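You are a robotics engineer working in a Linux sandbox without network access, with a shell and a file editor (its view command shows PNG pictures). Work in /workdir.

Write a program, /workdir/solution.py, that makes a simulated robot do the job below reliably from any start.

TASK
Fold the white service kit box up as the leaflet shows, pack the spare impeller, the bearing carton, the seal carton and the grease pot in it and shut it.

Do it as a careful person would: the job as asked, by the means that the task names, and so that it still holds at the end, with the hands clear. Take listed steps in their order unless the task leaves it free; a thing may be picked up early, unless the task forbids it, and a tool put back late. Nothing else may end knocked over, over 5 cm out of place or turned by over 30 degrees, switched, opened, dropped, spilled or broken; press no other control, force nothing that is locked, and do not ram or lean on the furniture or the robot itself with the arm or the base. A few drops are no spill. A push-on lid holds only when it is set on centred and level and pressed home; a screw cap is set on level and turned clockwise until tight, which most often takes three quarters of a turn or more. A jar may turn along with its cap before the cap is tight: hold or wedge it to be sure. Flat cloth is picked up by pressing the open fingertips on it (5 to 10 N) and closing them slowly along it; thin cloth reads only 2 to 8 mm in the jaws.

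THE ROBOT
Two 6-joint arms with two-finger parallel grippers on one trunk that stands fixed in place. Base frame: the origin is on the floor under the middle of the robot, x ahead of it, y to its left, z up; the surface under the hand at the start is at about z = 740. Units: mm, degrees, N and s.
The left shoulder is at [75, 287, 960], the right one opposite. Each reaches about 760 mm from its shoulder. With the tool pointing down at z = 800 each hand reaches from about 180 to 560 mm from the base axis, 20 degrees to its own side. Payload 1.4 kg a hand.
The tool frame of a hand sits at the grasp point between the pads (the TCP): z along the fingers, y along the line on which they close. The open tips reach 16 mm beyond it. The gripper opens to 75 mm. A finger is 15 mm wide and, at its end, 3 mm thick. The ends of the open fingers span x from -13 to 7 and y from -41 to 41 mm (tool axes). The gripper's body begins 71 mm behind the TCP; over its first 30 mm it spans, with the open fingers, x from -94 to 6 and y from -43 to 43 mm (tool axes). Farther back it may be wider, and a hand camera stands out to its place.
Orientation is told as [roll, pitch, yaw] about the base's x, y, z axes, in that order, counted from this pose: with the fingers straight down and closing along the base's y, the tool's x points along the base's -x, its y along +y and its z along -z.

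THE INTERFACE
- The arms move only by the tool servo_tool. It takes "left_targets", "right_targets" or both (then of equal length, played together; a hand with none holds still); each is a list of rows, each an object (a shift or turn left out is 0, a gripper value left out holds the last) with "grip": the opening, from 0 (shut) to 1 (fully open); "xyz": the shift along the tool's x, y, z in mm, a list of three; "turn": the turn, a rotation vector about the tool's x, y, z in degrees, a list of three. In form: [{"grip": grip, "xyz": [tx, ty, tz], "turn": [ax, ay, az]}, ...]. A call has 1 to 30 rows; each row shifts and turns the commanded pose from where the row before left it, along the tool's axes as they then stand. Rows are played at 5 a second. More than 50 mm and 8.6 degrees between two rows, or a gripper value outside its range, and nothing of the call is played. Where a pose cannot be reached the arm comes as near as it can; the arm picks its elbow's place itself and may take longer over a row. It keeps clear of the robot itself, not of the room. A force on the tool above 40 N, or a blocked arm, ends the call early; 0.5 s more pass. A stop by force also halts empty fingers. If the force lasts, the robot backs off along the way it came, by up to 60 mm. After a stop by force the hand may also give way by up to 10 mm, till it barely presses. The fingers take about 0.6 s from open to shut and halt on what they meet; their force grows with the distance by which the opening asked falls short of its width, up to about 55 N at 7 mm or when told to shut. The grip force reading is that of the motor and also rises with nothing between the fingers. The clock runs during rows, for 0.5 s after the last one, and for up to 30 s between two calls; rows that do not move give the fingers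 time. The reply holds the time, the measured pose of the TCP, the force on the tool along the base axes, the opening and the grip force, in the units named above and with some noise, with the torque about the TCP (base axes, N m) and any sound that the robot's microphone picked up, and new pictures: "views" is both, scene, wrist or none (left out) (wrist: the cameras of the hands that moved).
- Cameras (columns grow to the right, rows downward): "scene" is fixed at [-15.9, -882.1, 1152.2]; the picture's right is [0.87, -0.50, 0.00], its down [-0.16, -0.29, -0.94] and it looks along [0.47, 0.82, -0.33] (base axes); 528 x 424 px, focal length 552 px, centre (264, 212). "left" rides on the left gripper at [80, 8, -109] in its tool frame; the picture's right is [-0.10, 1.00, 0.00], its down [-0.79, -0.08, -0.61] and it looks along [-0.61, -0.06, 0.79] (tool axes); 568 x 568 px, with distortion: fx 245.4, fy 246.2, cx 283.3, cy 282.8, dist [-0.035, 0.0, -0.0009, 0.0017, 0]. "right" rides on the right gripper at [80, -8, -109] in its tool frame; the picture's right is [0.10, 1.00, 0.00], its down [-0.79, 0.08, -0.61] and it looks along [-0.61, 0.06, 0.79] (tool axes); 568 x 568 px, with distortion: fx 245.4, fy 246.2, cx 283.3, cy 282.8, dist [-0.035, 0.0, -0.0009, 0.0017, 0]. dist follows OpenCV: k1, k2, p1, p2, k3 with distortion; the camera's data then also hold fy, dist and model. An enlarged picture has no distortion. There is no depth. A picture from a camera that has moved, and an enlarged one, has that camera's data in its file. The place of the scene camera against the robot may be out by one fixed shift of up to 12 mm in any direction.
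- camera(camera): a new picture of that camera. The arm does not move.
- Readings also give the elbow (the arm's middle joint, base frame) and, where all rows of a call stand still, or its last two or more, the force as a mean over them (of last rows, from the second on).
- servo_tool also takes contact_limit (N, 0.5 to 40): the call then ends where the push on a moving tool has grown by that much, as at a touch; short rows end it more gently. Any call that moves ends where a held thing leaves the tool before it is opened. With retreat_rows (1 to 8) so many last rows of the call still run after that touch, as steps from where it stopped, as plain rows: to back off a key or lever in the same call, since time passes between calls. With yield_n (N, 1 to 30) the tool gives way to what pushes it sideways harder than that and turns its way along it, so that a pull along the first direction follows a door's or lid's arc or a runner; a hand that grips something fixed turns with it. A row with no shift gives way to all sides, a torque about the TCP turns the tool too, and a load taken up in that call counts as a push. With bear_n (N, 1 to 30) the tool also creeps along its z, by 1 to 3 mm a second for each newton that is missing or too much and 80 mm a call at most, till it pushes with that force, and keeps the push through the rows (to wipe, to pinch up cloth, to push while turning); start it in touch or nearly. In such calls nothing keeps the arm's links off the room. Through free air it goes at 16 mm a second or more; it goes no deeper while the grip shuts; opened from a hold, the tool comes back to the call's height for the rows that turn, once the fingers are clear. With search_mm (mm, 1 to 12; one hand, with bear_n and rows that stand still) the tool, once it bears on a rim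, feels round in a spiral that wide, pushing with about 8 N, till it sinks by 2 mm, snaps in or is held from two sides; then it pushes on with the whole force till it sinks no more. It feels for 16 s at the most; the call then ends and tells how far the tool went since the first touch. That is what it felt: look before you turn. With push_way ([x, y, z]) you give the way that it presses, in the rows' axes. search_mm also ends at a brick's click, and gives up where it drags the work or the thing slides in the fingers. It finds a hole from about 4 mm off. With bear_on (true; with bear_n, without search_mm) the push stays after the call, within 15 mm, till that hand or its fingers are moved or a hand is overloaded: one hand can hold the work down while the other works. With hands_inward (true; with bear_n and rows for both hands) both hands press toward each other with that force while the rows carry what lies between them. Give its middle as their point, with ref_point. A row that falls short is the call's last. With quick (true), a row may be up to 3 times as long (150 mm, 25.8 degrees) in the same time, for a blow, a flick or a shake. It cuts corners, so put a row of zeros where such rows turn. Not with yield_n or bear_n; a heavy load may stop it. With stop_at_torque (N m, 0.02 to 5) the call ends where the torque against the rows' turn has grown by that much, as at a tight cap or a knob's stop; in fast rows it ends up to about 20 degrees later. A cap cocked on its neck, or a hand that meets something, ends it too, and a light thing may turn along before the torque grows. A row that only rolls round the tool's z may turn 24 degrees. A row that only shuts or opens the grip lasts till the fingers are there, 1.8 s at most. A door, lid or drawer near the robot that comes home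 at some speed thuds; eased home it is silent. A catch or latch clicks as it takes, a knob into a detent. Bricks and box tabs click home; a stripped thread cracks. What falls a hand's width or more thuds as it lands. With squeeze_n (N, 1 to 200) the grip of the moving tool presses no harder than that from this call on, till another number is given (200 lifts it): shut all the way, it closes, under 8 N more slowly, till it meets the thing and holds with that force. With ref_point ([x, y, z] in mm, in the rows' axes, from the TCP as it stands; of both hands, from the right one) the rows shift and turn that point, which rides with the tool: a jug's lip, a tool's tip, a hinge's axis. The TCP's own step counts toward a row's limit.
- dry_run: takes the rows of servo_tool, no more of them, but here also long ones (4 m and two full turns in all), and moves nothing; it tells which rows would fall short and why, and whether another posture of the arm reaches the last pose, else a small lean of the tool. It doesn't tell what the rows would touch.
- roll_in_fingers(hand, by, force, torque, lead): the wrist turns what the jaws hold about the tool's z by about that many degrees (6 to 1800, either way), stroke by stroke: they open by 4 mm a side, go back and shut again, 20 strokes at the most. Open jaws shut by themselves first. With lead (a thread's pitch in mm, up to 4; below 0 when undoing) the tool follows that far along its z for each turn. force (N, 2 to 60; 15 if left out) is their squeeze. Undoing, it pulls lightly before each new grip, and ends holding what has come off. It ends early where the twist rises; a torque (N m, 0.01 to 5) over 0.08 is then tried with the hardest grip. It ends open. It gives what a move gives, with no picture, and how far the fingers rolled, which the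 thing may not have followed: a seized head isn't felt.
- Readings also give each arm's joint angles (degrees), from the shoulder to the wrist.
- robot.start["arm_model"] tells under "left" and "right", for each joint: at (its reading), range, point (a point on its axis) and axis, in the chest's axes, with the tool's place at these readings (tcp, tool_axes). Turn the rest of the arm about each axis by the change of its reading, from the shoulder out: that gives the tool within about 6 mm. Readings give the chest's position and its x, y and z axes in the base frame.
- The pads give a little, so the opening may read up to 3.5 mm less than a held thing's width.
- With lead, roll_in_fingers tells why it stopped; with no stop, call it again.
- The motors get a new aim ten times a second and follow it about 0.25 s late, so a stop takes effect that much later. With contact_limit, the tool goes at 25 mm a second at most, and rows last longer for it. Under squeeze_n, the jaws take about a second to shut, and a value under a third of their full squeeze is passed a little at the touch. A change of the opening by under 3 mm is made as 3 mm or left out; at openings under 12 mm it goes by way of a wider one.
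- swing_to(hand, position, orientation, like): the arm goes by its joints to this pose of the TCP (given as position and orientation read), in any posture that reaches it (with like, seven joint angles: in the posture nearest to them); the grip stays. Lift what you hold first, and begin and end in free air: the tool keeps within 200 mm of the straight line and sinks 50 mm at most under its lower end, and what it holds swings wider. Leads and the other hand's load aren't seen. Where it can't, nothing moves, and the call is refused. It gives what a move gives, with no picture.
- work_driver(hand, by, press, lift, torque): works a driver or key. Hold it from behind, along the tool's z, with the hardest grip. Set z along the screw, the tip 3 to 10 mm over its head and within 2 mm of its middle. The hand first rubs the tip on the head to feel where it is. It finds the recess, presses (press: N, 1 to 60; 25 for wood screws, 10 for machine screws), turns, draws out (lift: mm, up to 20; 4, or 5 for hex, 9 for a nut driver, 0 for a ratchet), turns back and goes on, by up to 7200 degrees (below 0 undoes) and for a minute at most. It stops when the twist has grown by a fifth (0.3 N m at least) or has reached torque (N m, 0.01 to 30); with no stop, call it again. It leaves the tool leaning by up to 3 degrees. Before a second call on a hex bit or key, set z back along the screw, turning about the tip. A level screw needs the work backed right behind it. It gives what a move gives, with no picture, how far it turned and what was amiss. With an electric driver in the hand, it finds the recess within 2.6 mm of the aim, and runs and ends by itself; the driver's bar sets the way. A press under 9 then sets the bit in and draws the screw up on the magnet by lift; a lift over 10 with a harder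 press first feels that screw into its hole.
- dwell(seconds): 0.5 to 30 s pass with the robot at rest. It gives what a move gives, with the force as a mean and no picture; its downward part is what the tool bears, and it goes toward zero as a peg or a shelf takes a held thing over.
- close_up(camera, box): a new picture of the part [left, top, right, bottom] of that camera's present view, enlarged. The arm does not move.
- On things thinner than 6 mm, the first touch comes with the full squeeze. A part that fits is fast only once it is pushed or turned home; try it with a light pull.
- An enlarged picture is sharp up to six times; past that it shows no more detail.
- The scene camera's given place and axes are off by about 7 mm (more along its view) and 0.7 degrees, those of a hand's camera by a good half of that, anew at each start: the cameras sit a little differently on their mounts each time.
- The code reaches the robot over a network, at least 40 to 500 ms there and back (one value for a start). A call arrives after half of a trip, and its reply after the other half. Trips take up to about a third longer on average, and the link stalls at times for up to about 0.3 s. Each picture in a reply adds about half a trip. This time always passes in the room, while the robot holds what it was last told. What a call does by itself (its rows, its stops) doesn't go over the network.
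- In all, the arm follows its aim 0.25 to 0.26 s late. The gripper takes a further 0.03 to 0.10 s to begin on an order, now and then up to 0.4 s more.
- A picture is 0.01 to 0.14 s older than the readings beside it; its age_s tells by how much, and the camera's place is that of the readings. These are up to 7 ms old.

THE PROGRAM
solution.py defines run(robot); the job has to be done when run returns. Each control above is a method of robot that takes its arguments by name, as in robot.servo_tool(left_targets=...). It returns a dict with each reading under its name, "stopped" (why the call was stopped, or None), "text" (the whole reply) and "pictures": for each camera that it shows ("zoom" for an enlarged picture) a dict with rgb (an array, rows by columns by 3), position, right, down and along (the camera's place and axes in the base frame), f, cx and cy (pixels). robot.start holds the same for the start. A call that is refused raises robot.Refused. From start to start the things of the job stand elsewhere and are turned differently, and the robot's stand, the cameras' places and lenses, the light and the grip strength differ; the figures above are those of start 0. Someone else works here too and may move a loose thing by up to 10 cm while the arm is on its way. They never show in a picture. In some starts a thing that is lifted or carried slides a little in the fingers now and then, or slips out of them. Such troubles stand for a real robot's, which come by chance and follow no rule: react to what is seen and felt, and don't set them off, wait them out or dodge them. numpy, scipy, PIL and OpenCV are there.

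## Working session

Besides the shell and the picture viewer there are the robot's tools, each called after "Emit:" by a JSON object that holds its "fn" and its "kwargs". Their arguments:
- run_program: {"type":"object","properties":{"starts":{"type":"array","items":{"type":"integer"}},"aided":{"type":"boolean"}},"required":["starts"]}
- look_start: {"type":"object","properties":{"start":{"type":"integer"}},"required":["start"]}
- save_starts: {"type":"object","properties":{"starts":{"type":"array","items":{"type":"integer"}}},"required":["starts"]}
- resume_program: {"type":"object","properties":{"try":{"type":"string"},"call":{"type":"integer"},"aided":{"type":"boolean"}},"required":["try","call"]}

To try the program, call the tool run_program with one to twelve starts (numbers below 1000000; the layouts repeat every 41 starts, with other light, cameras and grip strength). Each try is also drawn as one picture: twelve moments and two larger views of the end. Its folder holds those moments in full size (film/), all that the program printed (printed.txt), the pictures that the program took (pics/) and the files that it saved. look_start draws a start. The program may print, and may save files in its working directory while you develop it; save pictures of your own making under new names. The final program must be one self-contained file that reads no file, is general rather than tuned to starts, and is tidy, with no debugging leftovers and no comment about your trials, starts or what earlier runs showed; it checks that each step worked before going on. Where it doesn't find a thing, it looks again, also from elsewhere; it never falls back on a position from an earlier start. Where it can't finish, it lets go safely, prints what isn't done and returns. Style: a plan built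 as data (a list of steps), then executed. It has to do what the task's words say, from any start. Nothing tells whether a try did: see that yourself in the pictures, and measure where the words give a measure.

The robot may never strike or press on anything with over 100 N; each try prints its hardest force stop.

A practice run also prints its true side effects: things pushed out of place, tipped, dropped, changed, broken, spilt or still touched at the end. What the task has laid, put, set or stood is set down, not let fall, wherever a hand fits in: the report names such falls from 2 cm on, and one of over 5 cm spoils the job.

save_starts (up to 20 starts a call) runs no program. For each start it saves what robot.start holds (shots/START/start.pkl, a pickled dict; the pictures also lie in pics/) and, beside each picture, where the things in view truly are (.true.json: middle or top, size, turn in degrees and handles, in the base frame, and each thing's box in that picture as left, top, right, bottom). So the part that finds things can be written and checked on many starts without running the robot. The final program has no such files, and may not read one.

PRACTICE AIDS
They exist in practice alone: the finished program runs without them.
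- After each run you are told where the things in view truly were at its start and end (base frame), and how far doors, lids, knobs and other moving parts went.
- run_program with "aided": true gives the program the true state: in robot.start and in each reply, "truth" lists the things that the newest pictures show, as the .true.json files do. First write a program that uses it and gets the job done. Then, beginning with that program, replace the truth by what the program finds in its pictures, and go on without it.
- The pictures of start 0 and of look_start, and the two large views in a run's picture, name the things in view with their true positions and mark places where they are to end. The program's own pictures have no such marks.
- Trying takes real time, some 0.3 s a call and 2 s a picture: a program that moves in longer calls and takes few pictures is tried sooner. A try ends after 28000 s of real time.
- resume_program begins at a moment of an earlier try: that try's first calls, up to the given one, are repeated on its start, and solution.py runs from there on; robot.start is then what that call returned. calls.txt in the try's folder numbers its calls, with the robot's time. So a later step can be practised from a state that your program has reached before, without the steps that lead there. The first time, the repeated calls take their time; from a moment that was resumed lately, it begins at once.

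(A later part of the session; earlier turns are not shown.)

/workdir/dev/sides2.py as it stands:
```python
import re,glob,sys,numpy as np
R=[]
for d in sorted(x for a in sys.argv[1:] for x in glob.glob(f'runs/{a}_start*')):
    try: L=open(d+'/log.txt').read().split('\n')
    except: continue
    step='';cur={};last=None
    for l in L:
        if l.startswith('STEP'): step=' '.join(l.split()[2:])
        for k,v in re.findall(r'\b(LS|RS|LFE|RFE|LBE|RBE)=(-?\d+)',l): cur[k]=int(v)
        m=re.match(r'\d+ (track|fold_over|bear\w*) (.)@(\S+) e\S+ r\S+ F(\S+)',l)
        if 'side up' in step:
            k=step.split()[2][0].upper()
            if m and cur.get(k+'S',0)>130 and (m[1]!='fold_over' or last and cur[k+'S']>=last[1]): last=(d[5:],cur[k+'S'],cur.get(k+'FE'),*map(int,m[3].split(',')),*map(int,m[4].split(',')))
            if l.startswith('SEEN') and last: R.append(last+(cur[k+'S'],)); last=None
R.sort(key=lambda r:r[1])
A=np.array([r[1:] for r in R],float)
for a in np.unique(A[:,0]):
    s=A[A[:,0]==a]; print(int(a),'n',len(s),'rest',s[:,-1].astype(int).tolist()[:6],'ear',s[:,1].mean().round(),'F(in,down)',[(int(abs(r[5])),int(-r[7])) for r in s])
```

Emit:
{"fn": "run_program", "kwargs": {"starts": [71,45,54,60,63,84,85,86,57,88,89,90], "aided": true}}

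```text
start 71: the program ran to its end; ended at 1580 s after 730 calls; force stops 0; side effects: none; picture: runs/099_start71/film.png
truly, at the start (base frame, mm): white service kit box middle [425.0, -117.0, 741.0], turned 5.0 degrees; spare impeller middle [514.0, 319.0, 749.0], turned 44.0 degrees; white service kit box inside top [425.0, -115.0, 743.0], turned 5.0 degrees; bearing carton middle [613.0, 284.0, 748.0], turned 80.0 degrees; seal carton middle [614.0, -419.0, 749.0], turned -77.0 degrees; grease pot middle [506.0, -391.0, 749.0], turned -65.0 degrees; white service kit box left lid wing middle [295.0, 96.0, 741.0], turned to 0.0 degrees (shut 90.0, open 0.0); white service kit box left front ear middle [312.0, -239.0, 741.0], turned to -0.0 degrees (shut 90.0, open 0.0); white service kit box left side middle [303.0, -127.0, 741.0], turned to 0.0 degrees (shut 90.0, open 0.0); white service kit box lid middle [407.0, 102.0, 741.0], turned to 0.0 degrees (shut 90.0, open 0.0); white service kit box front wall middle [434.0, -229.0, 741.0], turned to -0.0 degrees (shut 90.0, open 0.0); white service kit box wall top middle [436.0, -258.0, 741.0], turned to -0.0 degrees (shut 90.0, open 0.0); white service kit box left back ear middle [294.0, -15.0, 741.0], turned to 0.0 degrees (shut 90.0, open 0.0); white service kit box lid flap middle [399.0, 204.0, 741.0], turned to 0.0 degrees (shut 90.0, open 0.0); white service kit box inner wall middle [438.0, -286.0, 741.0], turned to -0.0 degrees (shut 90.0, open 0.0); white service kit box back wall middle [416.0, -5.0, 741.0], turned to -0.0 degrees (shut 90.0, open 0.0)
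truly, at the end (base frame, mm): white service kit box middle [394.0, -45.0, 741.0], turned -12.0 degrees; white service kit box wall top middle [377.0, -126.0, 793.0], turned to 84.4 degrees (shut 90.0, open 0.0); white service kit box front wall middle [376.0, -130.0, 767.0], turned to 89.5 degrees (shut 90.0, open 0.0); white service kit box inner wall middle [378.0, -123.0, 768.0], turned to 94.9 degrees (shut 90.0, open 0.0); white service kit box left back ear middle [344.0, 51.0, 767.0], turned to 89.5 degrees (shut 90.0, open 0.0); white service kit box lid middle [395.0, -38.0, 789.0], turned to 94.7 degrees (shut 90.0, open 0.0); white service kit box left side middle [299.0, -25.0, 767.0], turned to 89.9 degrees (shut 90.0, open 0.0); white service kit box left lid wing middle [304.0, -22.0, 769.0], turned to 88.0 degrees (shut 90.0, open 0.0); white service kit box back wall middle [411.0, 41.0, 767.0], turned to 87.6 degrees (shut 90.0, open 0.0); white service kit box right side middle [488.0, -64.0, 767.0], turned to 90.0 degrees (shut 90.0, open 0.0); white service kit box right lid wing middle [485.0, -59.0, 769.0], turned to 88.8 degrees (shut 90.0, open 0.0)
truly, parts that move: white service kit box left lid wing turns from 90 (shut) to 0 (open) degrees: 0 at the start, 0 to 152.1 on the way, 88 at the end; white service kit box left front ear turns from 90 (shut) to 0 (open) degrees: -0 at the start, -14.6 to 154.5 on the way, 89.6 at the end; white service kit box left side turns from 90 (shut) to 0 (open) degrees: 0 at the start, 0 to 141.7 on the way, 89.9 at the end; white service kit box lid turns from 90 (shut) to 0 (open) degrees: 0 at the start, -0.6 to 94.7 on the way, 94.7 at the end; white service kit box front wall turns from 90 (shut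) to 0 (open) degrees: -0 at the start, -0.1 to 91 on the way, 89.5 at the end; white service kit box wall top turns from 90 (shut) to 0 (open) degrees: -0 at the start, -1.6 to 97.5 on the way, 84.4 at the end; white service kit box left back ear turns from 90 (shut) to 0 (open) degrees: 0 at the start, -14.6 to 155.9 on the way, 89.5 at the end; white service kit box lid flap turns from 90 (shut) to 0 (open) degrees: 0 at the start, -14.4 to 99.2 on the way, 85 at the end

start 45: the program ran to its end; ended at 1687 s after 682 calls; force stops 0; side effects: none; picture: runs/099_start45/film.png
truly, at the start (base frame, mm): white service kit box middle [507.0, 16.0, 741.0], turned -21.0 degrees; spare impeller middle [630.0, 475.0, 749.0], turned -54.0 degrees; white service kit box inside top [508.0, 17.0, 743.0], turned -21.0 degrees; bearing carton middle [444.0, 458.0, 748.0], turned -119.0 degrees; seal carton middle [395.0, -246.0, 749.0], turned 52.0 degrees; grease pot middle [479.0, -410.0, 749.0], turned 37.0 degrees; white service kit box left front ear middle [353.0, -46.0, 741.0], turned to -0.0 degrees (shut 90.0, open 0.0); white service kit box inner wall middle [447.0, -143.0, 741.0], turned to -0.0 degrees (shut 90.0, open 0.0); white service kit box wall top middle [457.0, -116.0, 741.0], turned to -0.0 degrees (shut 90.0, open 0.0); white service kit box front wall middle [467.0, -89.0, 741.0], turned to -0.0 degrees (shut 90.0, open 0.0); white service kit box left side middle [393.0, 59.0, 741.0], turned to 0.0 degrees (shut 90.0, open 0.0); white service kit box left back ear middle [433.0, 163.0, 741.0], turned to 0.0 degrees (shut 90.0, open 0.0); white service kit box left lid wing middle [482.0, 263.0, 741.0], turned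 to 0.0 degrees (shut 90.0, open 0.0); white service kit box right front ear middle [581.0, -133.0, 741.0], turned to -0.0 degrees (shut 90.0, open 0.0); white service kit box back wall middle [547.0, 120.0, 741.0], turned to -0.0 degrees (shut 90.0, open 0.0); white service kit box right side middle [622.0, -28.0, 741.0], turned to 0.0 degrees (shut 90.0, open 0.0)
truly, at the end (base frame, mm): white service kit box middle [412.0, -45.0, 741.0], turned -5.0 degrees; white service kit box wall top middle [405.0, -128.0, 793.0], turned to 86.6 degrees (shut 90.0, open 0.0); white service kit box front wall middle [404.0, -132.0, 767.0], turned to 89.5 degrees (shut 90.0, open 0.0); white service kit box inner wall middle [405.0, -125.0, 768.0], turned to 92.7 degrees (shut 90.0, open 0.0); white service kit box left side middle [316.0, -37.0, 767.0], turned to 89.6 degrees (shut 90.0, open 0.0); white service kit box left lid wing middle [320.0, -33.0, 770.0], turned to 88.5 degrees (shut 90.0, open 0.0); white service kit box lid middle [413.0, -38.0, 790.0], turned to 94.4 degrees (shut 90.0, open 0.0); white service kit box back wall middle [420.0, 42.0, 767.0], turned to 87.6 degrees (shut 90.0, open 0.0); white service kit box right lid wing middle [504.0, -49.0, 770.0], turned to 89.1 degrees (shut 90.0, open 0.0); white service kit box right side middle [508.0, -54.0, 767.0], turned to 89.6 degrees (shut 90.0, open 0.0)
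truly, parts that move: white service kit box left front ear turns from 90 (shut) to 0 (open) degrees: -0 at the start, -10.8 to 155 on the way, 89.6 at the end; white service kit box inner wall turns from 90 (shut) to 0 (open) degrees: -0 at the start, -0 to 113.2 on the way, 92.7 at the end; white service kit box wall top turns from 90 (shut) to 0 (open) degrees: -0 at the start, -0.3 to 97.8 on the way, 86.6 at the end; white service kit box front wall turns from 90 (shut) to 0 (open) degrees: -0 at the start, -0.1 to 91.4 on the way, 89.5 at the end; white service kit box left side turns from 90 (shut) to 0 (open) degrees: 0 at the start, -0.1 to 139.8 on the way, 89.6 at the end; white service kit box left back ear turns from 90 (shut) to 0 (open) degrees: 0 at the start, -10.8 to 154.6 on the way, 89.6 at the end; white service kit box left lid wing turns from 90 (shut) to 0 (open) degrees: 0 at the start, 0 to 151.2 on the way, 88.5 at the end; white service kit box right front ear turns from 90 (shut) to 0 (open) degrees: -0 at the start, -26.3 to 142.6 on the way, 89.6 at the end

start 54: the program ran to its end; ended at 1559 s after 695 calls; force stops 0; side effects: none; picture: runs/099_start54/film.png
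truly, at the start (base frame, mm): white service kit box middle [442.0, -117.0, 741.0], turned 173.0 degrees; spare impeller middle [489.0, 325.0, 749.0], turned -179.0 degrees; white service kit box inside top [442.0, -118.0, 743.0], turned 173.0 degrees; bearing carton middle [645.0, 295.0, 748.0], turned -127.0 degrees; seal carton middle [534.0, -567.0, 749.0], turned 35.0 degrees; grease pot middle [685.0, -310.0, 749.0], turned -161.0 degrees; white service kit box right front ear middle [334.0, 9.0, 741.0], turned to -0.0 degrees (shut 90.0, open 0.0); white service kit box right back ear middle [308.0, -213.0, 741.0], turned to 0.0 degrees (shut 90.0, open 0.0); white service kit box inner wall middle [461.0, 52.0, 741.0], turned to -0.0 degrees (shut 90.0, open 0.0); white service kit box back wall middle [429.0, -228.0, 741.0], turned to -0.0 degrees (shut 90.0, open 0.0); white service kit box wall top middle [458.0, 24.0, 741.0], turned to -0.0 degrees (shut 90.0, open 0.0); white service kit box right side middle [320.0, -102.0, 741.0], turned to 0.0 degrees (shut 90.0, open 0.0); white service kit box right lid wing middle [305.0, -325.0, 741.0], turned to 0.0 degrees (shut 90.0, open 0.0); white service kit box front wall middle [455.0, -5.0, 741.0], turned to -0.0 degrees (shut 90.0, open 0.0); white service kit box lid middle [416.0, -334.0, 741.0], turned to 0.0 degrees (shut 90.0, open 0.0); white service kit box left back ear middle [550.0, -242.0, 741.0], turned to 0.0 degrees (shut 90.0, open 0.0)
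truly, at the end (base frame, mm): white service kit box middle [386.0, 37.0, 741.0], turned -168.0 degrees; white service kit box wall top middle [369.0, 118.0, 793.0], turned to 82.4 degrees (shut 90.0, open 0.0); white service kit box front wall middle [369.0, 122.0, 767.0], turned to 89.5 degrees (shut 90.0, open 0.0); white service kit box inner wall middle [370.0, 115.0, 768.0], turned to 96.8 degrees (shut 90.0, open 0.0); white service kit box lid flap middle [371.0, 110.0, 765.0], turned to 85.1 degrees (shut 90.0, open 0.0); white service kit box right back ear middle [337.0, -59.0, 767.0], turned to 89.7 degrees (shut 90.0, open 0.0); white service kit box lid middle [388.0, 30.0, 789.0], turned to 94.7 degrees (shut 90.0, open 0.0); white service kit box back wall middle [405.0, -49.0, 767.0], turned to 87.7 degrees (shut 90.0, open 0.0); white service kit box right side middle [292.0, 17.0, 767.0], turned to 89.7 degrees (shut 90.0, open 0.0); white service kit box right lid wing middle [297.0, 13.0, 769.0], turned to 89.2 degrees (shut 90.0, open 0.0); white service kit box left side middle [481.0, 56.0, 767.0], turned to 90.2 degrees (shut 90.0, open 0.0); white service kit box left lid wing middle [478.0, 51.0, 769.0], turned to 89.0 degrees (shut 90.0, open 0.0)
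truly, parts that move: white service kit box right front ear turns from 90 (shut) to 0 (open) degrees: -0 at the start, -30.7 to 153.9 on the way, 89.9 at the end; white service kit box right back ear turns from 90 (shut) to 0 (open) degrees: 0 at the start, -30.7 to 153.9 on the way, 89.7 at the end; white service kit box inner wall turns from 90 (shut) to 0 (open) degrees: -0 at the start, -0 to 112.6 on the way, 96.8 at the end; white service kit box back wall turns from 90 (shut) to 0 (open) degrees: -0 at the start, -0.3 to 90.5 on the way, 87.7 at the end; white service kit box wall top turns from 90 (shut) to 0 (open) degrees: -0 at the start, -0.1 to 97.8 on the way, 82.4 at the end; white service kit box right side turns from 90 (shut) to 0 (open) degrees: 0 at the start, 0 to 147.5 on the way, 89.7 at the end; white service kit box right lid wing turns from 90 (shut) to 0 (open) degrees: 0 at the start, 0 to 153.3 on the way, 89.2 at the end; white service kit box front wall turns from 90 (shut) to 0 (open) degrees: -0 at the start, -0.1 to 91 on the way, 89.5 at the end

start 60: the program ran to its end; ended at 1391 s after 697 calls; force stops 1, the hardest at 40 N; side effects: none; picture: runs/099_start60/film.png
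truly, at the start (base frame, mm): white service kit box middle [507.0, 74.0, 741.0], turned -171.0 degrees; spare impeller middle [546.0, 373.0, 749.0], turned -80.0 degrees; white service kit box inside top [507.0, 73.0, 743.0], turned -171.0 degrees; bearing carton middle [683.0, 306.0, 748.0], turned 131.0 degrees; seal carton middle [603.0, -396.0, 749.0], turned 13.0 degrees; grease pot middle [607.0, -314.0, 749.0], turned 91.0 degrees; white service kit box right front ear middle [369.0, 166.0, 741.0], turned to -0.0 degrees (shut 90.0, open 0.0); white service kit box right side middle [387.0, 55.0, 741.0], turned to 0.0 degrees (shut 90.0, open 0.0); white service kit box wall top middle [485.0, 214.0, 741.0], turned to -0.0 degrees (shut 90.0, open 0.0); white service kit box front wall middle [490.0, 185.0, 741.0], turned to -0.0 degrees (shut 90.0, open 0.0); white service kit box inner wall middle [481.0, 242.0, 741.0], turned to -0.0 degrees (shut 90.0, open 0.0); white service kit box right back ear middle [404.0, -55.0, 741.0], turned to 0.0 degrees (shut 90.0, open 0.0); white service kit box right lid wing middle [432.0, -163.0, 741.0], turned to 0.0 degrees (shut 90.0, open 0.0); white service kit box back wall middle [525.0, -37.0, 741.0], turned to -0.0 degrees (shut 90.0, open 0.0); white service kit box left front ear middle [610.0, 204.0, 741.0], turned to -0.0 degrees (shut 90.0, open 0.0); white service kit box lid middle [541.0, -142.0, 741.0], turned to 0.0 degrees (shut 90.0, open 0.0)
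truly, at the end (base frame, mm): white service kit box middle [461.0, -89.0, 741.0], turned 180.0 degrees; spare impeller middle [546.0, 373.0, 749.0], turned -80.0 degrees; white service kit box inside top [461.0, -91.0, 743.0], turned 180.0 degrees; bearing carton middle [404.0, 442.0, 748.0], turned 61.0 degrees; seal carton middle [487.0, -515.0, 749.0], turned -30.0 degrees; grease pot middle [389.0, -518.0, 749.0], turned 19.0 degrees; white service kit box right lid wing middle [349.0, -312.0, 742.0], turned to 0.1 degrees (shut 90.0, open 0.0); white service kit box right back ear middle [382.0, -172.0, 775.0], turned to 90.1 degrees (shut 90.0, open 0.0); white service kit box lid middle [461.0, -308.0, 741.0], turned to -0.0 degrees (shut 90.0, open 0.0); white service kit box lid flap middle [461.0, -411.0, 742.0], turned to 0.2 degrees (shut 90.0, open 0.0); white service kit box back wall middle [461.0, -201.0, 741.0], turned to 0.0 degrees (shut 90.0, open 0.0); white service kit box right side middle [355.0, -89.0, 766.0], turned to 69.4 degrees (shut 90.0, open 0.0); white service kit box left back ear middle [539.0, -172.0, 775.0], turned to 89.8 degrees (shut 90.0, open 0.0); white service kit box left lid wing middle [572.0, -312.0, 742.0], turned to 0.9 degrees (shut 90.0, open 0.0); white service kit box right front ear middle [382.0, -10.0, 776.0], turned to 99.1 degrees (shut 90.0, open 0.0); white service kit box inner wall middle [461.0, 9.0, 821.0], turned to 1.3 degrees (shut 90.0, open 0.0)
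truly, parts that move: white service kit box right front ear turns from 90 (shut) to 0 (open) degrees: -0 at the start, -14.1 to 171.4 on the way, 99.1 at the end; white service kit box right side turns from 90 (shut) to 0 (open) degrees: 0 at the start, -0.1 to 141.4 on the way, 69.4 at the end; white service kit box wall top turns from 90 (shut) to 0 (open) degrees: -0 at the start, -36.3 to 103.2 on the way, 25.6 at the end; white service kit box front wall turns from 90 (shut) to 0 (open) degrees: -0 at the start, -0.1 to 123.4 on the way, 71.4 at the end; white service kit box inner wall turns from 90 (shut) to 0 (open) degrees: -0 at the start, -6.9 to 13.1 on the way, 1.3 at the end; white service kit box right back ear turns from 90 (shut) to 0 (open) degrees: 0 at the start, -14.1 to 155 on the way, 90.1 at the end; white service kit box right lid wing turns from 90 (shut) to 0 (open) degrees: 0 at the start, 0 to 0.2 on the way, 0.1 at the end; white service kit box back wall turns from 90 (shut) to 0 (open) degrees: -0 at the start, -1.5 to 8.8 on the way, 0 at the end

start 63: the program ran to its end; ended at 1538 s after 754 calls; force stops 0; side effects: none; picture: runs/099_start63/film.png
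truly, at the start (base frame, mm): white service kit box middle [435.0, 94.0, 741.0], turned 147.0 degrees; spare impeller middle [540.0, 331.0, 749.0], turned -57.0 degrees; white service kit box inside top [434.0, 93.0, 743.0], turned 147.0 degrees; bearing carton middle [343.0, 387.0, 748.0], turned -159.0 degrees; seal carton middle [440.0, -268.0, 749.0], turned -94.0 degrees; grease pot middle [606.0, -367.0, 749.0], turned 10.0 degrees; white service kit box lid middle [315.0, -89.0, 741.0], turned to 0.0 degrees (shut 90.0, open 0.0); white service kit box left lid wing middle [407.0, -153.0, 741.0], turned to 0.0 degrees (shut 90.0, open 0.0); white service kit box lid flap middle [259.0, -175.0, 741.0], turned to 0.0 degrees (shut 90.0, open 0.0); white service kit box back wall middle [374.0, 1.0, 741.0], turned to -0.0 degrees (shut 90.0, open 0.0); white service kit box right lid wing middle [220.0, -30.0, 741.0], turned to 0.0 degrees (shut 90.0, open 0.0); white service kit box left back ear middle [476.0, -66.0, 741.0], turned to 0.0 degrees (shut 90.0, open 0.0); white service kit box right side middle [333.0, 161.0, 741.0], turned to 0.0 degrees (shut 90.0, open 0.0); white service kit box right back ear middle [272.0, 68.0, 741.0], turned to 0.0 degrees (shut 90.0, open 0.0); white service kit box right front ear middle [395.0, 255.0, 741.0], turned to -0.0 degrees (shut 90.0, open 0.0); white service kit box left side middle [537.0, 27.0, 741.0], turned to 0.0 degrees (shut 90.0, open 0.0)
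truly, at the end (base frame, mm): white service kit box middle [388.0, 42.0, 741.0], turned -167.0 degrees; white service kit box wall top middle [370.0, 124.0, 793.0], turned to 86.8 degrees (shut 90.0, open 0.0); white service kit box front wall middle [369.0, 127.0, 767.0], turned to 89.4 degrees (shut 90.0, open 0.0); white service kit box inner wall middle [370.0, 120.0, 768.0], turned to 92.5 degrees (shut 90.0, open 0.0); white service kit box lid flap middle [371.0, 116.0, 766.0], turned to 85.3 degrees (shut 90.0, open 0.0); white service kit box right back ear middle [340.0, -54.0, 767.0], turned to 89.4 degrees (shut 90.0, open 0.0); white service kit box lid middle [390.0, 35.0, 790.0], turned to 94.4 degrees (shut 90.0, open 0.0); white service kit box back wall middle [408.0, -43.0, 767.0], turned to 87.6 degrees (shut 90.0, open 0.0); white service kit box right side middle [294.0, 21.0, 767.0], turned to 89.6 degrees (shut 90.0, open 0.0); white service kit box right lid wing middle [299.0, 17.0, 770.0], turned to 89.0 degrees (shut 90.0, open 0.0); white service kit box left side middle [482.0, 64.0, 767.0], turned to 90.0 degrees (shut 90.0, open 0.0)
truly, parts that move: white service kit box lid turns from 90 (shut) to 0 (open) degrees: 0 at the start, -0.9 to 94.4 on the way, 94.4 at the end; white service kit box left lid wing turns from 90 (shut) to 0 (open) degrees: 0 at the start, 0 to 153.3 on the way, 88.8 at the end; white service kit box lid flap turns from 90 (shut) to 0 (open) degrees: 0 at the start, -19.8 to 99.3 on the way, 85.3 at the end; white service kit box back wall turns from 90 (shut) to 0 (open) degrees: -0 at the start, -0.7 to 90.5 on the way, 87.6 at the end; white service kit box right lid wing turns from 90 (shut) to 0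 (open) degrees: 0 at the start, 0 to 153.6 on the way, 89 at the end; white service kit box left back ear turns from 90 (shut) to 0 (open) degrees: 0 at the start, -27.7 to 145.5 on the way, 89.5 at the end; white service kit box right side turns from 90 (shut) to 0 (open) degrees: 0 at the start, 0 to 142.4 on the way, 89.6 at the end; white service kit box right back ear turns from 90 (shut) to 0 (open) degrees: 0 at the start, -16.9 to 155.3 on the way, 89.4 at the end

start 84: the program ran to its end; ended at 1442 s after 641 calls; force stops 0; side effects: none; picture: runs/099_start84/film.png
truly, at the start (base frame, mm): white service kit box middle [347.0, -36.0, 741.0], turned -4.0 degrees; spare impeller middle [278.0, 384.0, 749.0], turned 178.0 degrees; white service kit box inside top [348.0, -34.0, 743.0], turned -4.0 degrees; bearing carton middle [529.0, 403.0, 748.0], turned 71.0 degrees; seal carton middle [370.0, -483.0, 749.0], turned 127.0 degrees; grease pot middle [576.0, -304.0, 749.0], turned -108.0 degrees; white service kit box wall top middle [338.0, -177.0, 741.0], turned to -0.0 degrees (shut 90.0, open 0.0); white service kit box front wall middle [340.0, -148.0, 741.0], turned to -0.0 degrees (shut 90.0, open 0.0); white service kit box inner wall middle [336.0, -205.0, 741.0], turned to -0.0 degrees (shut 90.0, open 0.0); white service kit box left back ear middle [234.0, 84.0, 741.0], turned to 0.0 degrees (shut 90.0, open 0.0); white service kit box left front ear middle [218.0, -140.0, 741.0], turned to -0.0 degrees (shut 90.0, open 0.0); white service kit box left lid wing middle [251.0, 194.0, 741.0], turned to 0.0 degrees (shut 90.0, open 0.0); white service kit box back wall middle [355.0, 76.0, 741.0], turned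 to -0.0 degrees (shut 90.0, open 0.0); white service kit box lid middle [363.0, 183.0, 741.0], turned to 0.0 degrees (shut 90.0, open 0.0); white service kit box left side middle [226.0, -28.0, 741.0], turned to 0.0 degrees (shut 90.0, open 0.0); white service kit box right front ear middle [461.0, -157.0, 741.0], turned to -0.0 degrees (shut 90.0, open 0.0)
truly, at the end (base frame, mm): white service kit box middle [389.0, -35.0, 741.0], turned -5.0 degrees; white service kit box wall top middle [382.0, -118.0, 793.0], turned to 86.8 degrees (shut 90.0, open 0.0); white service kit box front wall middle [381.0, -121.0, 767.0], turned to 89.4 degrees (shut 90.0, open 0.0); white service kit box inner wall middle [382.0, -114.0, 768.0], turned to 92.4 degrees (shut 90.0, open 0.0); white service kit box lid flap middle [382.0, -110.0, 766.0], turned to 85.4 degrees (shut 90.0, open 0.0); white service kit box back wall middle [396.0, 53.0, 767.0], turned to 87.6 degrees (shut 90.0, open 0.0); white service kit box left side middle [292.0, -27.0, 767.0], turned to 89.6 degrees (shut 90.0, open 0.0); white service kit box lid middle [389.0, -28.0, 790.0], turned to 94.4 degrees (shut 90.0, open 0.0); white service kit box left lid wing middle [297.0, -23.0, 770.0], turned to 89.0 degrees (shut 90.0, open 0.0); white service kit box right lid wing middle [481.0, -38.0, 770.0], turned to 89.0 degrees (shut 90.0, open 0.0); white service kit box right side middle [485.0, -43.0, 767.0], turned to 89.7 degrees (shut 90.0, open 0.0)
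truly, parts that move: white service kit box wall top turns from 90 (shut) to 0 (open) degrees: -0 at the start, -0 to 97.5 on the way, 86.8 at the end; white service kit box front wall turns from 90 (shut) to 0 (open) degrees: -0 at the start, -0.1 to 90.6 on the way, 89.4 at the end; white service kit box inner wall turns from 90 (shut) to 0 (open) degrees: -0 at the start, -0 to 110.9 on the way, 92.4 at the end; white service kit box left back ear turns from 90 (shut) to 0 (open) degrees: 0 at the start, -21.7 to 154.7 on the way, 89.5 at the end; white service kit box left front ear turns from 90 (shut) to 0 (open) degrees: -0 at the start, -21.8 to 155.6 on the way, 89.6 at the end; white service kit box left lid wing turns from 90 (shut) to 0 (open) degrees: 0 at the start, 0 to 152.9 on the way, 89 at the end; white service kit box back wall turns from 90 (shut) to 0 (open) degrees: -0 at the start, -0.5 to 90.5 on the way, 87.6 at the end; white service kit box lid turns from 90 (shut) to 0 (open) degrees: 0 at the start, -0.6 to 94.4 on the way, 94.4 at the end

start 85: the program ran to its end; ended at 1560 s after 698 calls; force stops 1, the hardest at 40 N; side effects: none; picture: runs/099_start85/film.png
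truly, at the start (base frame, mm): white service kit box middle [457.0, 82.0, 741.0], turned 128.0 degrees; spare impeller middle [501.0, 423.0, 749.0], turned -58.0 degrees; white service kit box inside top [456.0, 81.0, 743.0], turned 128.0 degrees; bearing carton middle [406.0, 441.0, 748.0], turned 98.0 degrees; seal carton middle [560.0, -317.0, 749.0], turned -85.0 degrees; grease pot middle [629.0, -109.0, 749.0], turned -165.0 degrees; white service kit box right side middle [382.0, 178.0, 741.0], turned to 0.0 degrees (shut 90.0, open 0.0); white service kit box right back ear middle [294.0, 109.0, 741.0], turned to 0.0 degrees (shut 90.0, open 0.0); white service kit box right front ear middle [470.0, 247.0, 741.0], turned to -0.0 degrees (shut 90.0, open 0.0); white service kit box back wall middle [369.0, 13.0, 741.0], turned to -0.0 degrees (shut 90.0, open 0.0); white service kit box right lid wing middle [213.0, 32.0, 741.0], turned to 0.0 degrees (shut 90.0, open 0.0); white service kit box front wall middle [546.0, 151.0, 741.0], turned to -0.0 degrees (shut 90.0, open 0.0); white service kit box wall top middle [568.0, 169.0, 741.0], turned to -0.0 degrees (shut 90.0, open 0.0); white service kit box inner wall middle [591.0, 186.0, 741.0], turned to -0.0 degrees (shut 90.0, open 0.0); white service kit box lid middle [285.0, -53.0, 741.0], turned to -0.0 degrees (shut 90.0, open 0.0); white service kit box left side middle [533.0, -14.0, 741.0], turned to 0.0 degrees (shut 90.0, open 0.0)
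truly, at the end (base frame, mm): white service kit box middle [379.0, 43.0, 741.0], turned -175.0 degrees; spare impeller middle [413.0, 73.0, 752.0], turned -114.0 degrees; white service kit box inside top [379.0, 41.0, 743.0], turned -175.0 degrees; bearing carton middle [327.0, 71.0, 751.0], turned 5.0 degrees; white service kit box wall top middle [372.0, 126.0, 793.0], turned to 87.2 degrees (shut 90.0, open 0.0); white service kit box front wall middle [372.0, 130.0, 767.0], turned to 89.5 degrees (shut 90.0, open 0.0); white service kit box inner wall middle [372.0, 123.0, 768.0], turned to 92.4 degrees (shut 90.0, open 0.0); white service kit box lid flap middle [373.0, 118.0, 765.0], turned to 84.6 degrees (shut 90.0, open 0.0); white service kit box right back ear middle [318.0, -46.0, 767.0], turned to 89.6 degrees (shut 90.0, open 0.0); white service kit box right side middle [283.0, 35.0, 767.0], turned to 89.7 degrees (shut 90.0, open 0.0); white service kit box lid middle [380.0, 36.0, 789.0], turned to 94.7 degrees (shut 90.0, open 0.0); white service kit box right lid wing middle [287.0, 30.0, 769.0], turned to 89.0 degrees (shut 90.0, open 0.0); white service kit box back wall middle [387.0, -44.0, 767.0], turned to 87.6 degrees (shut 90.0, open 0.0); white service kit box left side middle [475.0, 51.0, 767.0], turned to 91.2 degrees (shut 90.0, open 0.0); white service kit box left lid wing middle [471.0, 46.0, 769.0], turned to 89.5 degrees (shut 90.0, open 0.0); white service kit box left back ear middle [453.0, -34.0, 766.0], turned to 89.5 degrees (shut 90.0, open 0.0)
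truly, parts that move: white service kit box right side turns from 90 (shut) to 0 (open) degrees: 0 at the start, 0 to 145 on the way, 89.7 at the end; white service kit box right back ear turns from 90 (shut) to 0 (open) degrees: 0 at the start, -24.3 to 155.2 on the way, 89.6 at the end; white service kit box right front ear turns from 90 (shut) to 0 (open) degrees: -0 at the start, -24.4 to 154.9 on the way, 89.6 at the end; white service kit box back wall turns from 90 (shut) to 0 (open) degrees: -0 at the start, -1.4 to 90.5 on the way, 87.6 at the end; white service kit box right lid wing turns from 90 (shut) to 0 (open) degrees: 0 at the start, 0 to 153.1 on the way, 89 at the end; white service kit box front wall turns from 90 (shut) to 0 (open) degrees: -0 at the start, -0.1 to 90.6 on the way, 89.5 at the end; white service kit box wall top turns from 90 (shut) to 0 (open) degrees: -0 at the start, -0.1 to 98.1 on the way, 87.2 at the end; white service kit box inner wall turns from 90 (shut) to 0 (open) degrees: -0 at the start, -0 to 113.5 on the way, 92.4 at the end

start 86: the program ran to its end; ended at 1862 s after 770 calls; force stops 0; side effects: none; picture: runs/099_start86/film.png
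truly, at the start (base frame, mm): white service kit box middle [507.0, 15.0, 741.0], turned -21.0 degrees; spare impeller middle [630.0, 474.0, 749.0], turned -54.0 degrees; white service kit box inside top [508.0, 17.0, 743.0], turned -21.0 degrees; bearing carton middle [444.0, 457.0, 748.0], turned -119.0 degrees; seal carton middle [395.0, -246.0, 749.0], turned 52.0 degrees; grease pot middle [479.0, -410.0, 749.0], turned 37.0 degrees; white service kit box left back ear middle [433.0, 163.0, 741.0], turned to 0.0 degrees (shut 90.0, open 0.0); white service kit box left front ear middle [353.0, -46.0, 741.0], turned to -0.0 degrees (shut 90.0, open 0.0); white service kit box left side middle [393.0, 59.0, 741.0], turned to 0.0 degrees (shut 90.0, open 0.0); white service kit box inner wall middle [447.0, -143.0, 741.0], turned to -0.0 degrees (shut 90.0, open 0.0); white service kit box wall top middle [457.0, -117.0, 741.0], turned to -0.0 degrees (shut 90.0, open 0.0); white service kit box front wall middle [467.0, -90.0, 741.0], turned to -0.0 degrees (shut 90.0, open 0.0); white service kit box left lid wing middle [482.0, 263.0, 741.0], turned to 0.0 degrees (shut 90.0, open 0.0); white service kit box back wall middle [547.0, 120.0, 741.0], turned to -0.0 degrees (shut 90.0, open 0.0); white service kit box right front ear middle [581.0, -133.0, 741.0], turned to -0.0 degrees (shut 90.0, open 0.0); white service kit box lid middle [586.0, 220.0, 741.0], turned to 0.0 degrees (shut 90.0, open 0.0)
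truly, at the end (base frame, mm): white service kit box middle [403.0, -49.0, 741.0], turned -11.0 degrees; white service kit box wall top middle [386.0, -131.0, 793.0], turned to 84.6 degrees (shut 90.0, open 0.0); white service kit box front wall middle [385.0, -134.0, 767.0], turned to 89.5 degrees (shut 90.0, open 0.0); white service kit box inner wall middle [387.0, -127.0, 768.0], turned to 94.5 degrees (shut 90.0, open 0.0); white service kit box left back ear middle [352.0, 46.0, 767.0], turned to 89.7 degrees (shut 90.0, open 0.0); white service kit box lid middle [404.0, -42.0, 789.0], turned to 94.7 degrees (shut 90.0, open 0.0); white service kit box left side middle [308.0, -30.0, 767.0], turned to 89.7 degrees (shut 90.0, open 0.0); white service kit box left lid wing middle [313.0, -26.0, 769.0], turned to 89.1 degrees (shut 90.0, open 0.0); white service kit box back wall middle [420.0, 37.0, 767.0], turned to 87.6 degrees (shut 90.0, open 0.0); white service kit box right side middle [497.0, -68.0, 767.0], turned to 90.1 degrees (shut 90.0, open 0.0); white service kit box right lid wing middle [494.0, -62.0, 769.0], turned to 88.9 degrees (shut 90.0, open 0.0)
truly, parts that move: white service kit box left back ear turns from 90 (shut) to 0 (open) degrees: 0 at the start, -20.5 to 155.3 on the way, 89.7 at the end; white service kit box left front ear turns from 90 (shut) to 0 (open) degrees: -0 at the start, -20.5 to 155.5 on the way, 89.6 at the end; white service kit box left side turns from 90 (shut) to 0 (open) degrees: 0 at the start, -0.1 to 143.6 on the way, 89.7 at the end; white service kit box inner wall turns from 90 (shut) to 0 (open) degrees: -0 at the start, -0 to 110.9 on the way, 94.5 at the end; white service kit box wall top turns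 from 90 (shut) to 0 (open) degrees: -0 at the start, -0.2 to 97.8 on the way, 84.6 at the end; white service kit box front wall turns from 90 (shut) to 0 (open) degrees: -0 at the start, -0.1 to 90.6 on the way, 89.5 at the end; white service kit box left lid wing turns from 90 (shut) to 0 (open) degrees: 0 at the start, 0 to 152.8 on the way, 89.1 at the end; white service kit box back wall turns from 90 (shut) to 0 (open) degrees: -0 at the start, -1.2 to 90.5 on the way, 87.6 at the end

start 57: the program ran to its end; ended at 1622 s after 704 calls; force stops 1, the hardest at 40 N; side effects: none; picture: runs/099_start57/film.png
truly, at the start (base frame, mm): white service kit box middle [463.0, 70.0, 741.0], turned -169.0 degrees; spare impeller middle [576.0, 346.0, 749.0], turned 127.0 degrees; white service kit box inside top [463.0, 69.0, 743.0], turned -169.0 degrees; bearing carton middle [442.0, 455.0, 748.0], turned 38.0 degrees; seal carton middle [660.0, -323.0, 749.0], turned 91.0 degrees; grease pot middle [690.0, -157.0, 749.0], turned 4.0 degrees; white service kit box right front ear middle [322.0, 158.0, 741.0], turned to -0.0 degrees (shut 90.0, open 0.0); white service kit box wall top middle [437.0, 209.0, 741.0], turned to -0.0 degrees (shut 90.0, open 0.0); white service kit box inner wall middle [431.0, 237.0, 741.0], turned to -0.0 degrees (shut 90.0, open 0.0); white service kit box front wall middle [442.0, 181.0, 741.0], turned to -0.0 degrees (shut 90.0, open 0.0); white service kit box right side middle [343.0, 48.0, 741.0], turned to 0.0 degrees (shut 90.0, open 0.0); white service kit box left front ear middle [562.0, 204.0, 741.0], turned to -0.0 degrees (shut 90.0, open 0.0); white service kit box left side middle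 [583.0, 93.0, 741.0], turned to 0.0 degrees (shut 90.0, open 0.0); white service kit box right back ear middle [364.0, -62.0, 741.0], turned to 0.0 degrees (shut 90.0, open 0.0); white service kit box lid flap middle [523.0, -246.0, 741.0], turned to 0.0 degrees (shut 90.0, open 0.0); white service kit box back wall middle [484.0, -40.0, 741.0], turned to -0.0 degrees (shut 90.0, open 0.0)
truly, at the end (base frame, mm): white service kit box middle [381.0, 40.0, 741.0], turned -175.0 degrees; white service kit box wall top middle [373.0, 124.0, 793.0], turned to 81.1 degrees (shut 90.0, open 0.0); white service kit box front wall middle [373.0, 127.0, 767.0], turned to 89.5 degrees (shut 90.0, open 0.0); white service kit box inner wall middle [373.0, 120.0, 768.0], turned to 98.0 degrees (shut 90.0, open 0.0); white service kit box right back ear middle [321.0, -49.0, 767.0], turned to 89.6 degrees (shut 90.0, open 0.0); white service kit box lid middle [382.0, 33.0, 790.0], turned to 94.1 degrees (shut 90.0, open 0.0); white service kit box right side middle [285.0, 31.0, 767.0], turned to 89.6 degrees (shut 90.0, open 0.0); white service kit box right lid wing middle [289.0, 27.0, 770.0], turned to 89.1 degrees (shut 90.0, open 0.0); white service kit box back wall middle [389.0, -47.0, 767.0], turned to 87.6 degrees (shut 90.0, open 0.0); white service kit box left lid wing middle [473.0, 45.0, 770.0], turned to 89.1 degrees (shut 90.0, open 0.0); white service kit box left side middle [477.0, 49.0, 767.0], turned to 89.6 degrees (shut 90.0, open 0.0)
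truly, parts that move: white service kit box right front ear turns from 90 (shut) to 0 (open) degrees: -0 at the start, -27.9 to 154.4 on the way, 89.9 at the end; white service kit box wall top turns from 90 (shut) to 0 (open) degrees: -0 at the start, -1.2 to 93.9 on the way, 81.1 at the end; white service kit box inner wall turns from 90 (shut) to 0 (open) degrees: -0 at the start, -0.9 to 113.9 on the way, 98 at the end; white service kit box front wall turns from 90 (shut) to 0 (open) degrees: -0 at the start, -0.1 to 90.6 on the way, 89.5 at the end; white service kit box right side turns from 90 (shut) to 0 (open) degrees: 0 at the start, 0 to 146.8 on the way, 89.6 at the end; white service kit box left front ear turns from 90 (shut) to 0 (open) degrees: -0 at the start, -32.7 to 154.2 on the way, 89.6 at the end; white service kit box left side turns from 90 (shut) to 0 (open) degrees: 0 at the start, -0.1 to 147.9 on the way, 89.6 at the end; white service kit box right back ear turns from 90 (shut) to 0 (open) degrees: 0 at the start, -27.9 to 154.4 on the way, 89.6 at the end

start 88: the program ran to its end; ended at 1769 s after 829 calls; force stops 0; side effects: sk grease was dropped, not set down; grease pot was let fall 7 cm into its place; picture: runs/099_start88/film.png
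truly, at the start (base frame, mm): white service kit box middle [405.0, 146.0, 741.0], turned 161.0 degrees; spare impeller middle [472.0, 438.0, 749.0], turned -32.0 degrees; white service kit box inside top [405.0, 145.0, 743.0], turned 161.0 degrees; bearing carton middle [663.0, 285.0, 748.0], turned 91.0 degrees; seal carton middle [286.0, -243.0, 749.0], turned 90.0 degrees; grease pot middle [435.0, -305.0, 749.0], turned 11.0 degrees; white service kit box right lid wing middle [227.0, -27.0, 741.0], turned to 0.0 degrees (shut 90.0, open 0.0); white service kit box lid middle [333.0, -61.0, 741.0], turned to 0.0 degrees (shut 90.0, open 0.0); white service kit box right side middle [290.0, 186.0, 741.0], turned to 0.0 degrees (shut 90.0, open 0.0); white service kit box right front ear middle [327.0, 293.0, 741.0], turned to -0.0 degrees (shut 90.0, open 0.0); white service kit box lid flap middle [299.0, -158.0, 741.0], turned to 0.0 degrees (shut 90.0, open 0.0); white service kit box right back ear middle [253.0, 81.0, 741.0], turned to 0.0 degrees (shut 90.0, open 0.0); white service kit box front wall middle [443.0, 252.0, 741.0], turned to -0.0 degrees (shut 90.0, open 0.0); white service kit box back wall middle [368.0, 40.0, 741.0], turned to -0.0 degrees (shut 90.0, open 0.0); white service kit box wall top middle [452.0, 279.0, 741.0], turned to -0.0 degrees (shut 90.0, open 0.0); white service kit box inner wall middle [461.0, 306.0, 741.0], turned to -0.0 degrees (shut 90.0, open 0.0)
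truly, at the end (base frame, mm): white service kit box middle [391.0, 31.0, 741.0], turned -176.0 degrees; spare impeller middle [340.0, 58.0, 752.0], turned -28.0 degrees; bearing carton middle [427.0, 65.0, 751.0], turned 4.0 degrees; seal carton middle [346.0, 0.0, 752.0], turned 5.0 degrees; grease pot middle [583.0, -469.0, 749.0], turned 100.0 degrees; white service kit box lid flap middle [403.0, -141.0, 943.0], turned to 55.3 degrees (shut 90.0, open 0.0); white service kit box right lid wing middle [309.0, -113.0, 860.0], turned to 89.3 degrees (shut 90.0, open 0.0); white service kit box lid middle [402.0, -124.0, 850.0], turned to 30.1 degrees (shut 90.0, open 0.0); white service kit box wall top middle [385.0, 114.0, 793.0], turned to 83.4 degrees (shut 90.0, open 0.0); white service kit box left lid wing middle [493.0, -100.0, 860.0], turned to 89.8 degrees (shut 90.0, open 0.0); white service kit box front wall middle [385.0, 117.0, 767.0], turned to 89.5 degrees (shut 90.0, open 0.0); white service kit box inner wall middle [385.0, 110.0, 768.0], turned to 95.8 degrees (shut 90.0, open 0.0); white service kit box right back ear middle [329.0, -57.0, 768.0], turned to 90.0 degrees (shut 90.0, open 0.0); white service kit box back wall middle [399.0, -76.0, 758.0], turned to 39.0 degrees (shut 90.0, open 0.0); white service kit box right side middle [294.0, 24.0, 767.0], turned to 88.8 degrees (shut 90.0, open 0.0); white service kit box left back ear middle [464.0, -48.0, 767.0], turned to 89.6 degrees (shut 90.0, open 0.0)
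truly, parts that move: white service kit box right lid wing turns from 90 (shut) to 0 (open) degrees: 0 at the start, 0 to 152.7 on the way, 89.3 at the end; white service kit box lid turns from 90 (shut) to 0 (open) degrees: 0 at the start, -0.8 to 68.9 on the way, 30.1 at the end; white service kit box right side turns from 90 (shut) to 0 (open) degrees: 0 at the start, 0 to 146.8 on the way, 88.8 at the end; white service kit box right front ear turns from 90 (shut) to 0 (open) degrees: -0 at the start, -27.9 to 154.6 on the way, 89.9 at the end; white service kit box lid flap turns from 90 (shut) to 0 (open) degrees: 0 at the start, -21.7 to 96.7 on the way, 55.3 at the end; white service kit box right back ear turns from 90 (shut) to 0 (open) degrees: 0 at the start, -27.9 to 155.6 on the way, 90 at the end; white service kit box front wall turns from 90 (shut) to 0 (open) degrees: -0 at the start, -0.1 to 90.5 on the way, 89.5 at the end; white service kit box back wall turns from 90 (shut) to 0 (open) degrees: -0 at the start, -0.6 to 90.5 on the way, 39 at the end

start 89: the program ran to its end; ended at 1801 s after 863 calls; force stops 0; side effects: none; picture: runs/099_start89/film.png
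truly, at the start (base frame, mm): white service kit box middle [400.0, 70.0, 741.0], turned -151.0 degrees; spare impeller middle [371.0, 379.0, 749.0], turned -92.0 degrees; white service kit box inside top [401.0, 69.0, 743.0], turned -151.0 degrees; bearing carton middle [685.0, 239.0, 748.0], turned 65.0 degrees; seal carton middle [596.0, -380.0, 749.0], turned -174.0 degrees; grease pot middle [580.0, -478.0, 749.0], turned -51.0 degrees; white service kit box inner wall middle [317.0, 218.0, 741.0], turned to -0.0 degrees (shut 90.0, open 0.0); white service kit box left front ear middle [451.0, 228.0, 741.0], turned to -0.0 degrees (shut 90.0, open 0.0); white service kit box wall top middle [331.0, 193.0, 741.0], turned to -0.0 degrees (shut 90.0, open 0.0); white service kit box front wall middle [345.0, 168.0, 741.0], turned to -0.0 degrees (shut 90.0, open 0.0); white service kit box right lid wing middle [412.0, -179.0, 741.0], turned to 0.0 degrees (shut 90.0, open 0.0)
truly, at the end (base frame, mm): white service kit box middle [394.0, 20.0, 741.0], turned -176.0 degrees; bearing carton middle [342.0, 47.0, 751.0], turned 93.0 degrees; seal carton middle [349.0, -16.0, 752.0], turned -175.0 degrees; white service kit box lid flap middle [407.0, -145.0, 946.0], turned to 53.8 degrees (shut 90.0, open 0.0); white service kit box right lid wing middle [312.0, -121.0, 861.0], turned to 88.9 degrees (shut 90.0, open 0.0); white service kit box lid middle [406.0, -131.0, 852.0], turned to 31.3 degrees (shut 90.0, open 0.0); white service kit box wall top middle [388.0, 103.0, 793.0], turned to 83.8 degrees (shut 90.0, open 0.0); white service kit box left lid wing middle [496.0, -107.0, 861.0], turned to 89.9 degrees (shut 90.0, open 0.0); white service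 kit box front wall middle [388.0, 106.0, 767.0], turned to 89.5 degrees (shut 90.0, open 0.0); white service kit box inner wall middle [388.0, 99.0, 768.0], turned to 95.3 degrees (shut 90.0, open 0.0); white service kit box right back ear middle [332.0, -68.0, 768.0], turned to 89.8 degrees (shut 90.0, open 0.0); white service kit box back wall middle [402.0, -86.0, 758.0], turned to 40.1 degrees (shut 90.0, open 0.0); white service kit box right side middle [298.0, 12.0, 767.0], turned to 88.8 degrees (shut 90.0, open 0.0); white service kit box left back ear middle [468.0, -58.0, 767.0], turned to 89.4 degrees (shut 90.0, open 0.0); white service kit box left side middle [490.0, 27.0, 767.0], turned to 90.2 degrees (shut 90.0, open 0.0)
truly, parts that move: white service kit box inner wall turns from 90 (shut) to 0 (open) degrees: -0 at the start, -0 to 112.7 on the way, 95.3 at the end; white service kit box left front ear turns from 90 (shut) to 0 (open) degrees: -0 at the start, -30.3 to 151.8 on the way, 89.6 at the end; white service kit box wall top turns from 90 (shut) to 0 (open) degrees: -0 at the start, -0.1 to 97.1 on the way, 83.8 at the end; white service kit box front wall turns from 90 (shut) to 0 (open) degrees: -0 at the start, -0.1 to 90.5 on the way, 89.5 at the end; white service kit box right lid wing turns from 90 (shut) to 0 (open) degrees: 0 at the start, 0 to 152.5 on the way, 88.9 at the end; white service kit box right front ear turns from 90 (shut) to 0 (open) degrees: -0 at the start, -27.9 to 154.7 on the way, 89.9 at the end; white service kit box left side turns from 90 (shut) to 0 (open) degrees: 0 at the start, 0 to 147.4 on the way, 90.2 at the end; white service kit box right side turns from 90 (shut) to 0 (open) degrees: 0 at the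 start, 0 to 146.5 on the way, 88.8 at the end

start 90: the program ran to its end; ended at 1510 s after 672 calls; force stops 0; side effects: none; picture: runs/099_start90/film.png
truly, at the start (base frame, mm): white service kit box middle [479.0, 188.0, 741.0], turned -178.0 degrees; spare impeller middle [293.0, 406.0, 749.0], turned -26.0 degrees; white service kit box inside top [479.0, 187.0, 743.0], turned -178.0 degrees; bearing carton middle [635.0, 452.0, 748.0], turned 75.0 degrees; seal carton middle [363.0, -293.0, 749.0], turned 83.0 degrees; grease pot middle [584.0, -229.0, 749.0], turned -80.0 degrees; white service kit box right side middle [357.0, 183.0, 741.0], turned to 0.0 degrees (shut 90.0, open 0.0); white service kit box right front ear middle [352.0, 295.0, 741.0], turned to -0.0 degrees (shut 90.0, open 0.0); white service kit box right lid wing middle [377.0, -39.0, 741.0], turned to 0.0 degrees (shut 90.0, open 0.0); white service kit box right back ear middle [362.0, 71.0, 741.0], turned to 0.0 degrees (shut 90.0, open 0.0); white service kit box front wall middle [474.0, 300.0, 741.0], turned to -0.0 degrees (shut 90.0, open 0.0); white service kit box wall top middle [473.0, 329.0, 741.0], turned to -0.0 degrees (shut 90.0, open 0.0); white service kit box inner wall middle [472.0, 358.0, 741.0], turned to -0.0 degrees (shut 90.0, open 0.0); white service kit box lid middle [488.0, -31.0, 741.0], turned to 0.0 degrees (shut 90.0, open 0.0); white service kit box back wall middle [484.0, 76.0, 741.0], turned to -0.0 degrees (shut 90.0, open 0.0); white service kit box lid flap middle [493.0, -133.0, 741.0], turned to 0.0 degrees (shut 90.0, open 0.0)
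truly, at the end (base frame, mm): white service kit box middle [371.0, 37.0, 741.0], turned -167.0 degrees; white service kit box wall top middle [352.0, 118.0, 793.0], turned to 85.1 degrees (shut 90.0, open 0.0); white service kit box front wall middle [351.0, 121.0, 767.0], turned to 89.5 degrees (shut 90.0, open 0.0); white service kit box inner wall middle [353.0, 114.0, 768.0], turned to 94.1 degrees (shut 90.0, open 0.0); white service kit box lid flap middle [354.0, 110.0, 766.0], turned to 85.4 degrees (shut 90.0, open 0.0); white service kit box right back ear middle [324.0, -60.0, 767.0], turned to 89.6 degrees (shut 90.0, open 0.0); white service kit box lid middle [373.0, 30.0, 790.0], turned to 94.3 degrees (shut 90.0, open 0.0); white service kit box back wall middle [391.0, -49.0, 767.0], turned to 87.6 degrees (shut 90.0, open 0.0); white service kit box right side middle [277.0, 14.0, 767.0], turned to 89.6 degrees (shut 90.0, open 0.0); white service kit box right lid wing middle [282.0, 11.0, 770.0], turned to 89.0 degrees (shut 90.0, open 0.0); white service kit box left side middle [465.0, 59.0, 767.0], turned to 90.1 degrees (shut 90.0, open 0.0)
truly, parts that move: white service kit box right side turns from 90 (shut) to 0 (open) degrees: 0 at the start, 0 to 143.4 on the way, 89.6 at the end; white service kit box right front ear turns from 90 (shut) to 0 (open) degrees: -0 at the start, -19.7 to 154.5 on the way, 89.6 at the end; white service kit box right lid wing turns from 90 (shut) to 0 (open) degrees: 0 at the start, 0 to 153.3 on the way, 89 at the end; white service kit box right back ear turns from 90 (shut) to 0 (open) degrees: 0 at the start, -19.7 to 154.7 on the way, 89.6 at the end; white service kit box front wall turns from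 90 (shut) to 0 (open) degrees: -0 at the start, -0.1 to 90.6 on the way, 89.5 at the end; white service kit box wall top turns from 90 (shut) to 0 (open) degrees: -0 at the start, -0.3 to 97.9 on the way, 85.1 at the end; white service kit box inner wall turns from 90 (shut) to 0 (open) degrees: -0 at the start, -0.1 to 112.2 on the way, 94.1 at the end; white service kit box lid turns from 90 (shut) to 0 (open) degrees: 0 at the start, -0.8 to 94.3 on the way, 94.3 at the end
```

```bash
cd /workdir; cp dev/core.py solution.py; python3 dev/sides2.py 099; python3 dev/tr 099 150
```

```text
139 n 1 rest [83] ear -8.0 F(in,down) [(6, 11)]
140 n 3 rest [84, 84, 84] ear -12.0 F(in,down) [(8, 10), (7, 11), (7, 9)]
141 n 1 rest [85] ear -16.0 F(in,down) [(8, 10)]
142 n 6 rest [86, 85, 85, 85, 86, 85] ear -17.0 F(in,down) [(2, 13), (1, 12), (5, 12), (7, 10), (3, 12), (6, 10)]
144 n 3 rest [87, 87, 86] ear -21.0 F(in,down) [(7, 8), (8, 8), (7, 11)]
145 n 3 rest [87, 87, 87] ear -25.0 F(in,down) [(7, 10), (6, 11), (2, 11)]
146 n 4 rest [88, 87, 87, 87] ear -28.0 F(in,down) [(5, 11), (8, 9), (0, 13), (6, 9)]
147 n 2 rest [88, 92] ear -30.0 F(in,down) [(5, 10), (4, 12)]
150 n 1 rest [94] ear -40.0 F(in,down) [(4, 12)]
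== 099_start45
== 099_start54
 #567 pack seal carton: 572:right arm can't reach [ 535. -563. 579[IW=97/89 WT=82/87] 596[IW=97/90 WT=82/87]x2
== 099_start57
 #338 roll front wall into its slots: ODD364 stopped in row 3 (left hand): the force  364:stopped in row 3 (left hand): forc 375[FW=50/53  … /101 LS=89 RS=89] 401[FW=89 IW=94/104 LS=89 RS=89]
== 099_start60
 #369 lift front wall: 392[FW=1 IW=-1 WT=-1]x3 459[FW=0 IW=0 WT=0] 486[FW=14 IW=0 WT=-0]
 #486 roll front wall into its slots: ODD512 stopped in row 3 (left hand): the force  512:stopped in row 3 (left hand): forc 523[FW=65 IW= …  in fingers 697[FW=71 IW=1/118 LS=70 RS=69] FAILED
== 099_start63
== 099_start71
== 099_start84
== 099_start85
 #43 lift right side: ODD81 stopped in row 4 (right hand): the force 81:stopped in row 4 (right hand): for 97[RS=0] 141[RS=11]
== 099_start86
== 099_start88
 #619 pack grease pot: 631:grease pot is not in fingers 652:grease pot was not foundx8 FAILED
== 099_start89
 #611 pack grease pot: 630[WT=84/92] 643:grease pot is not in fingers 650[WT=84/92] 686:grease pot can't be made out 695[WT …  854:grease pot was not found 863[WT=84/92] FAILED
== 099_start90
```

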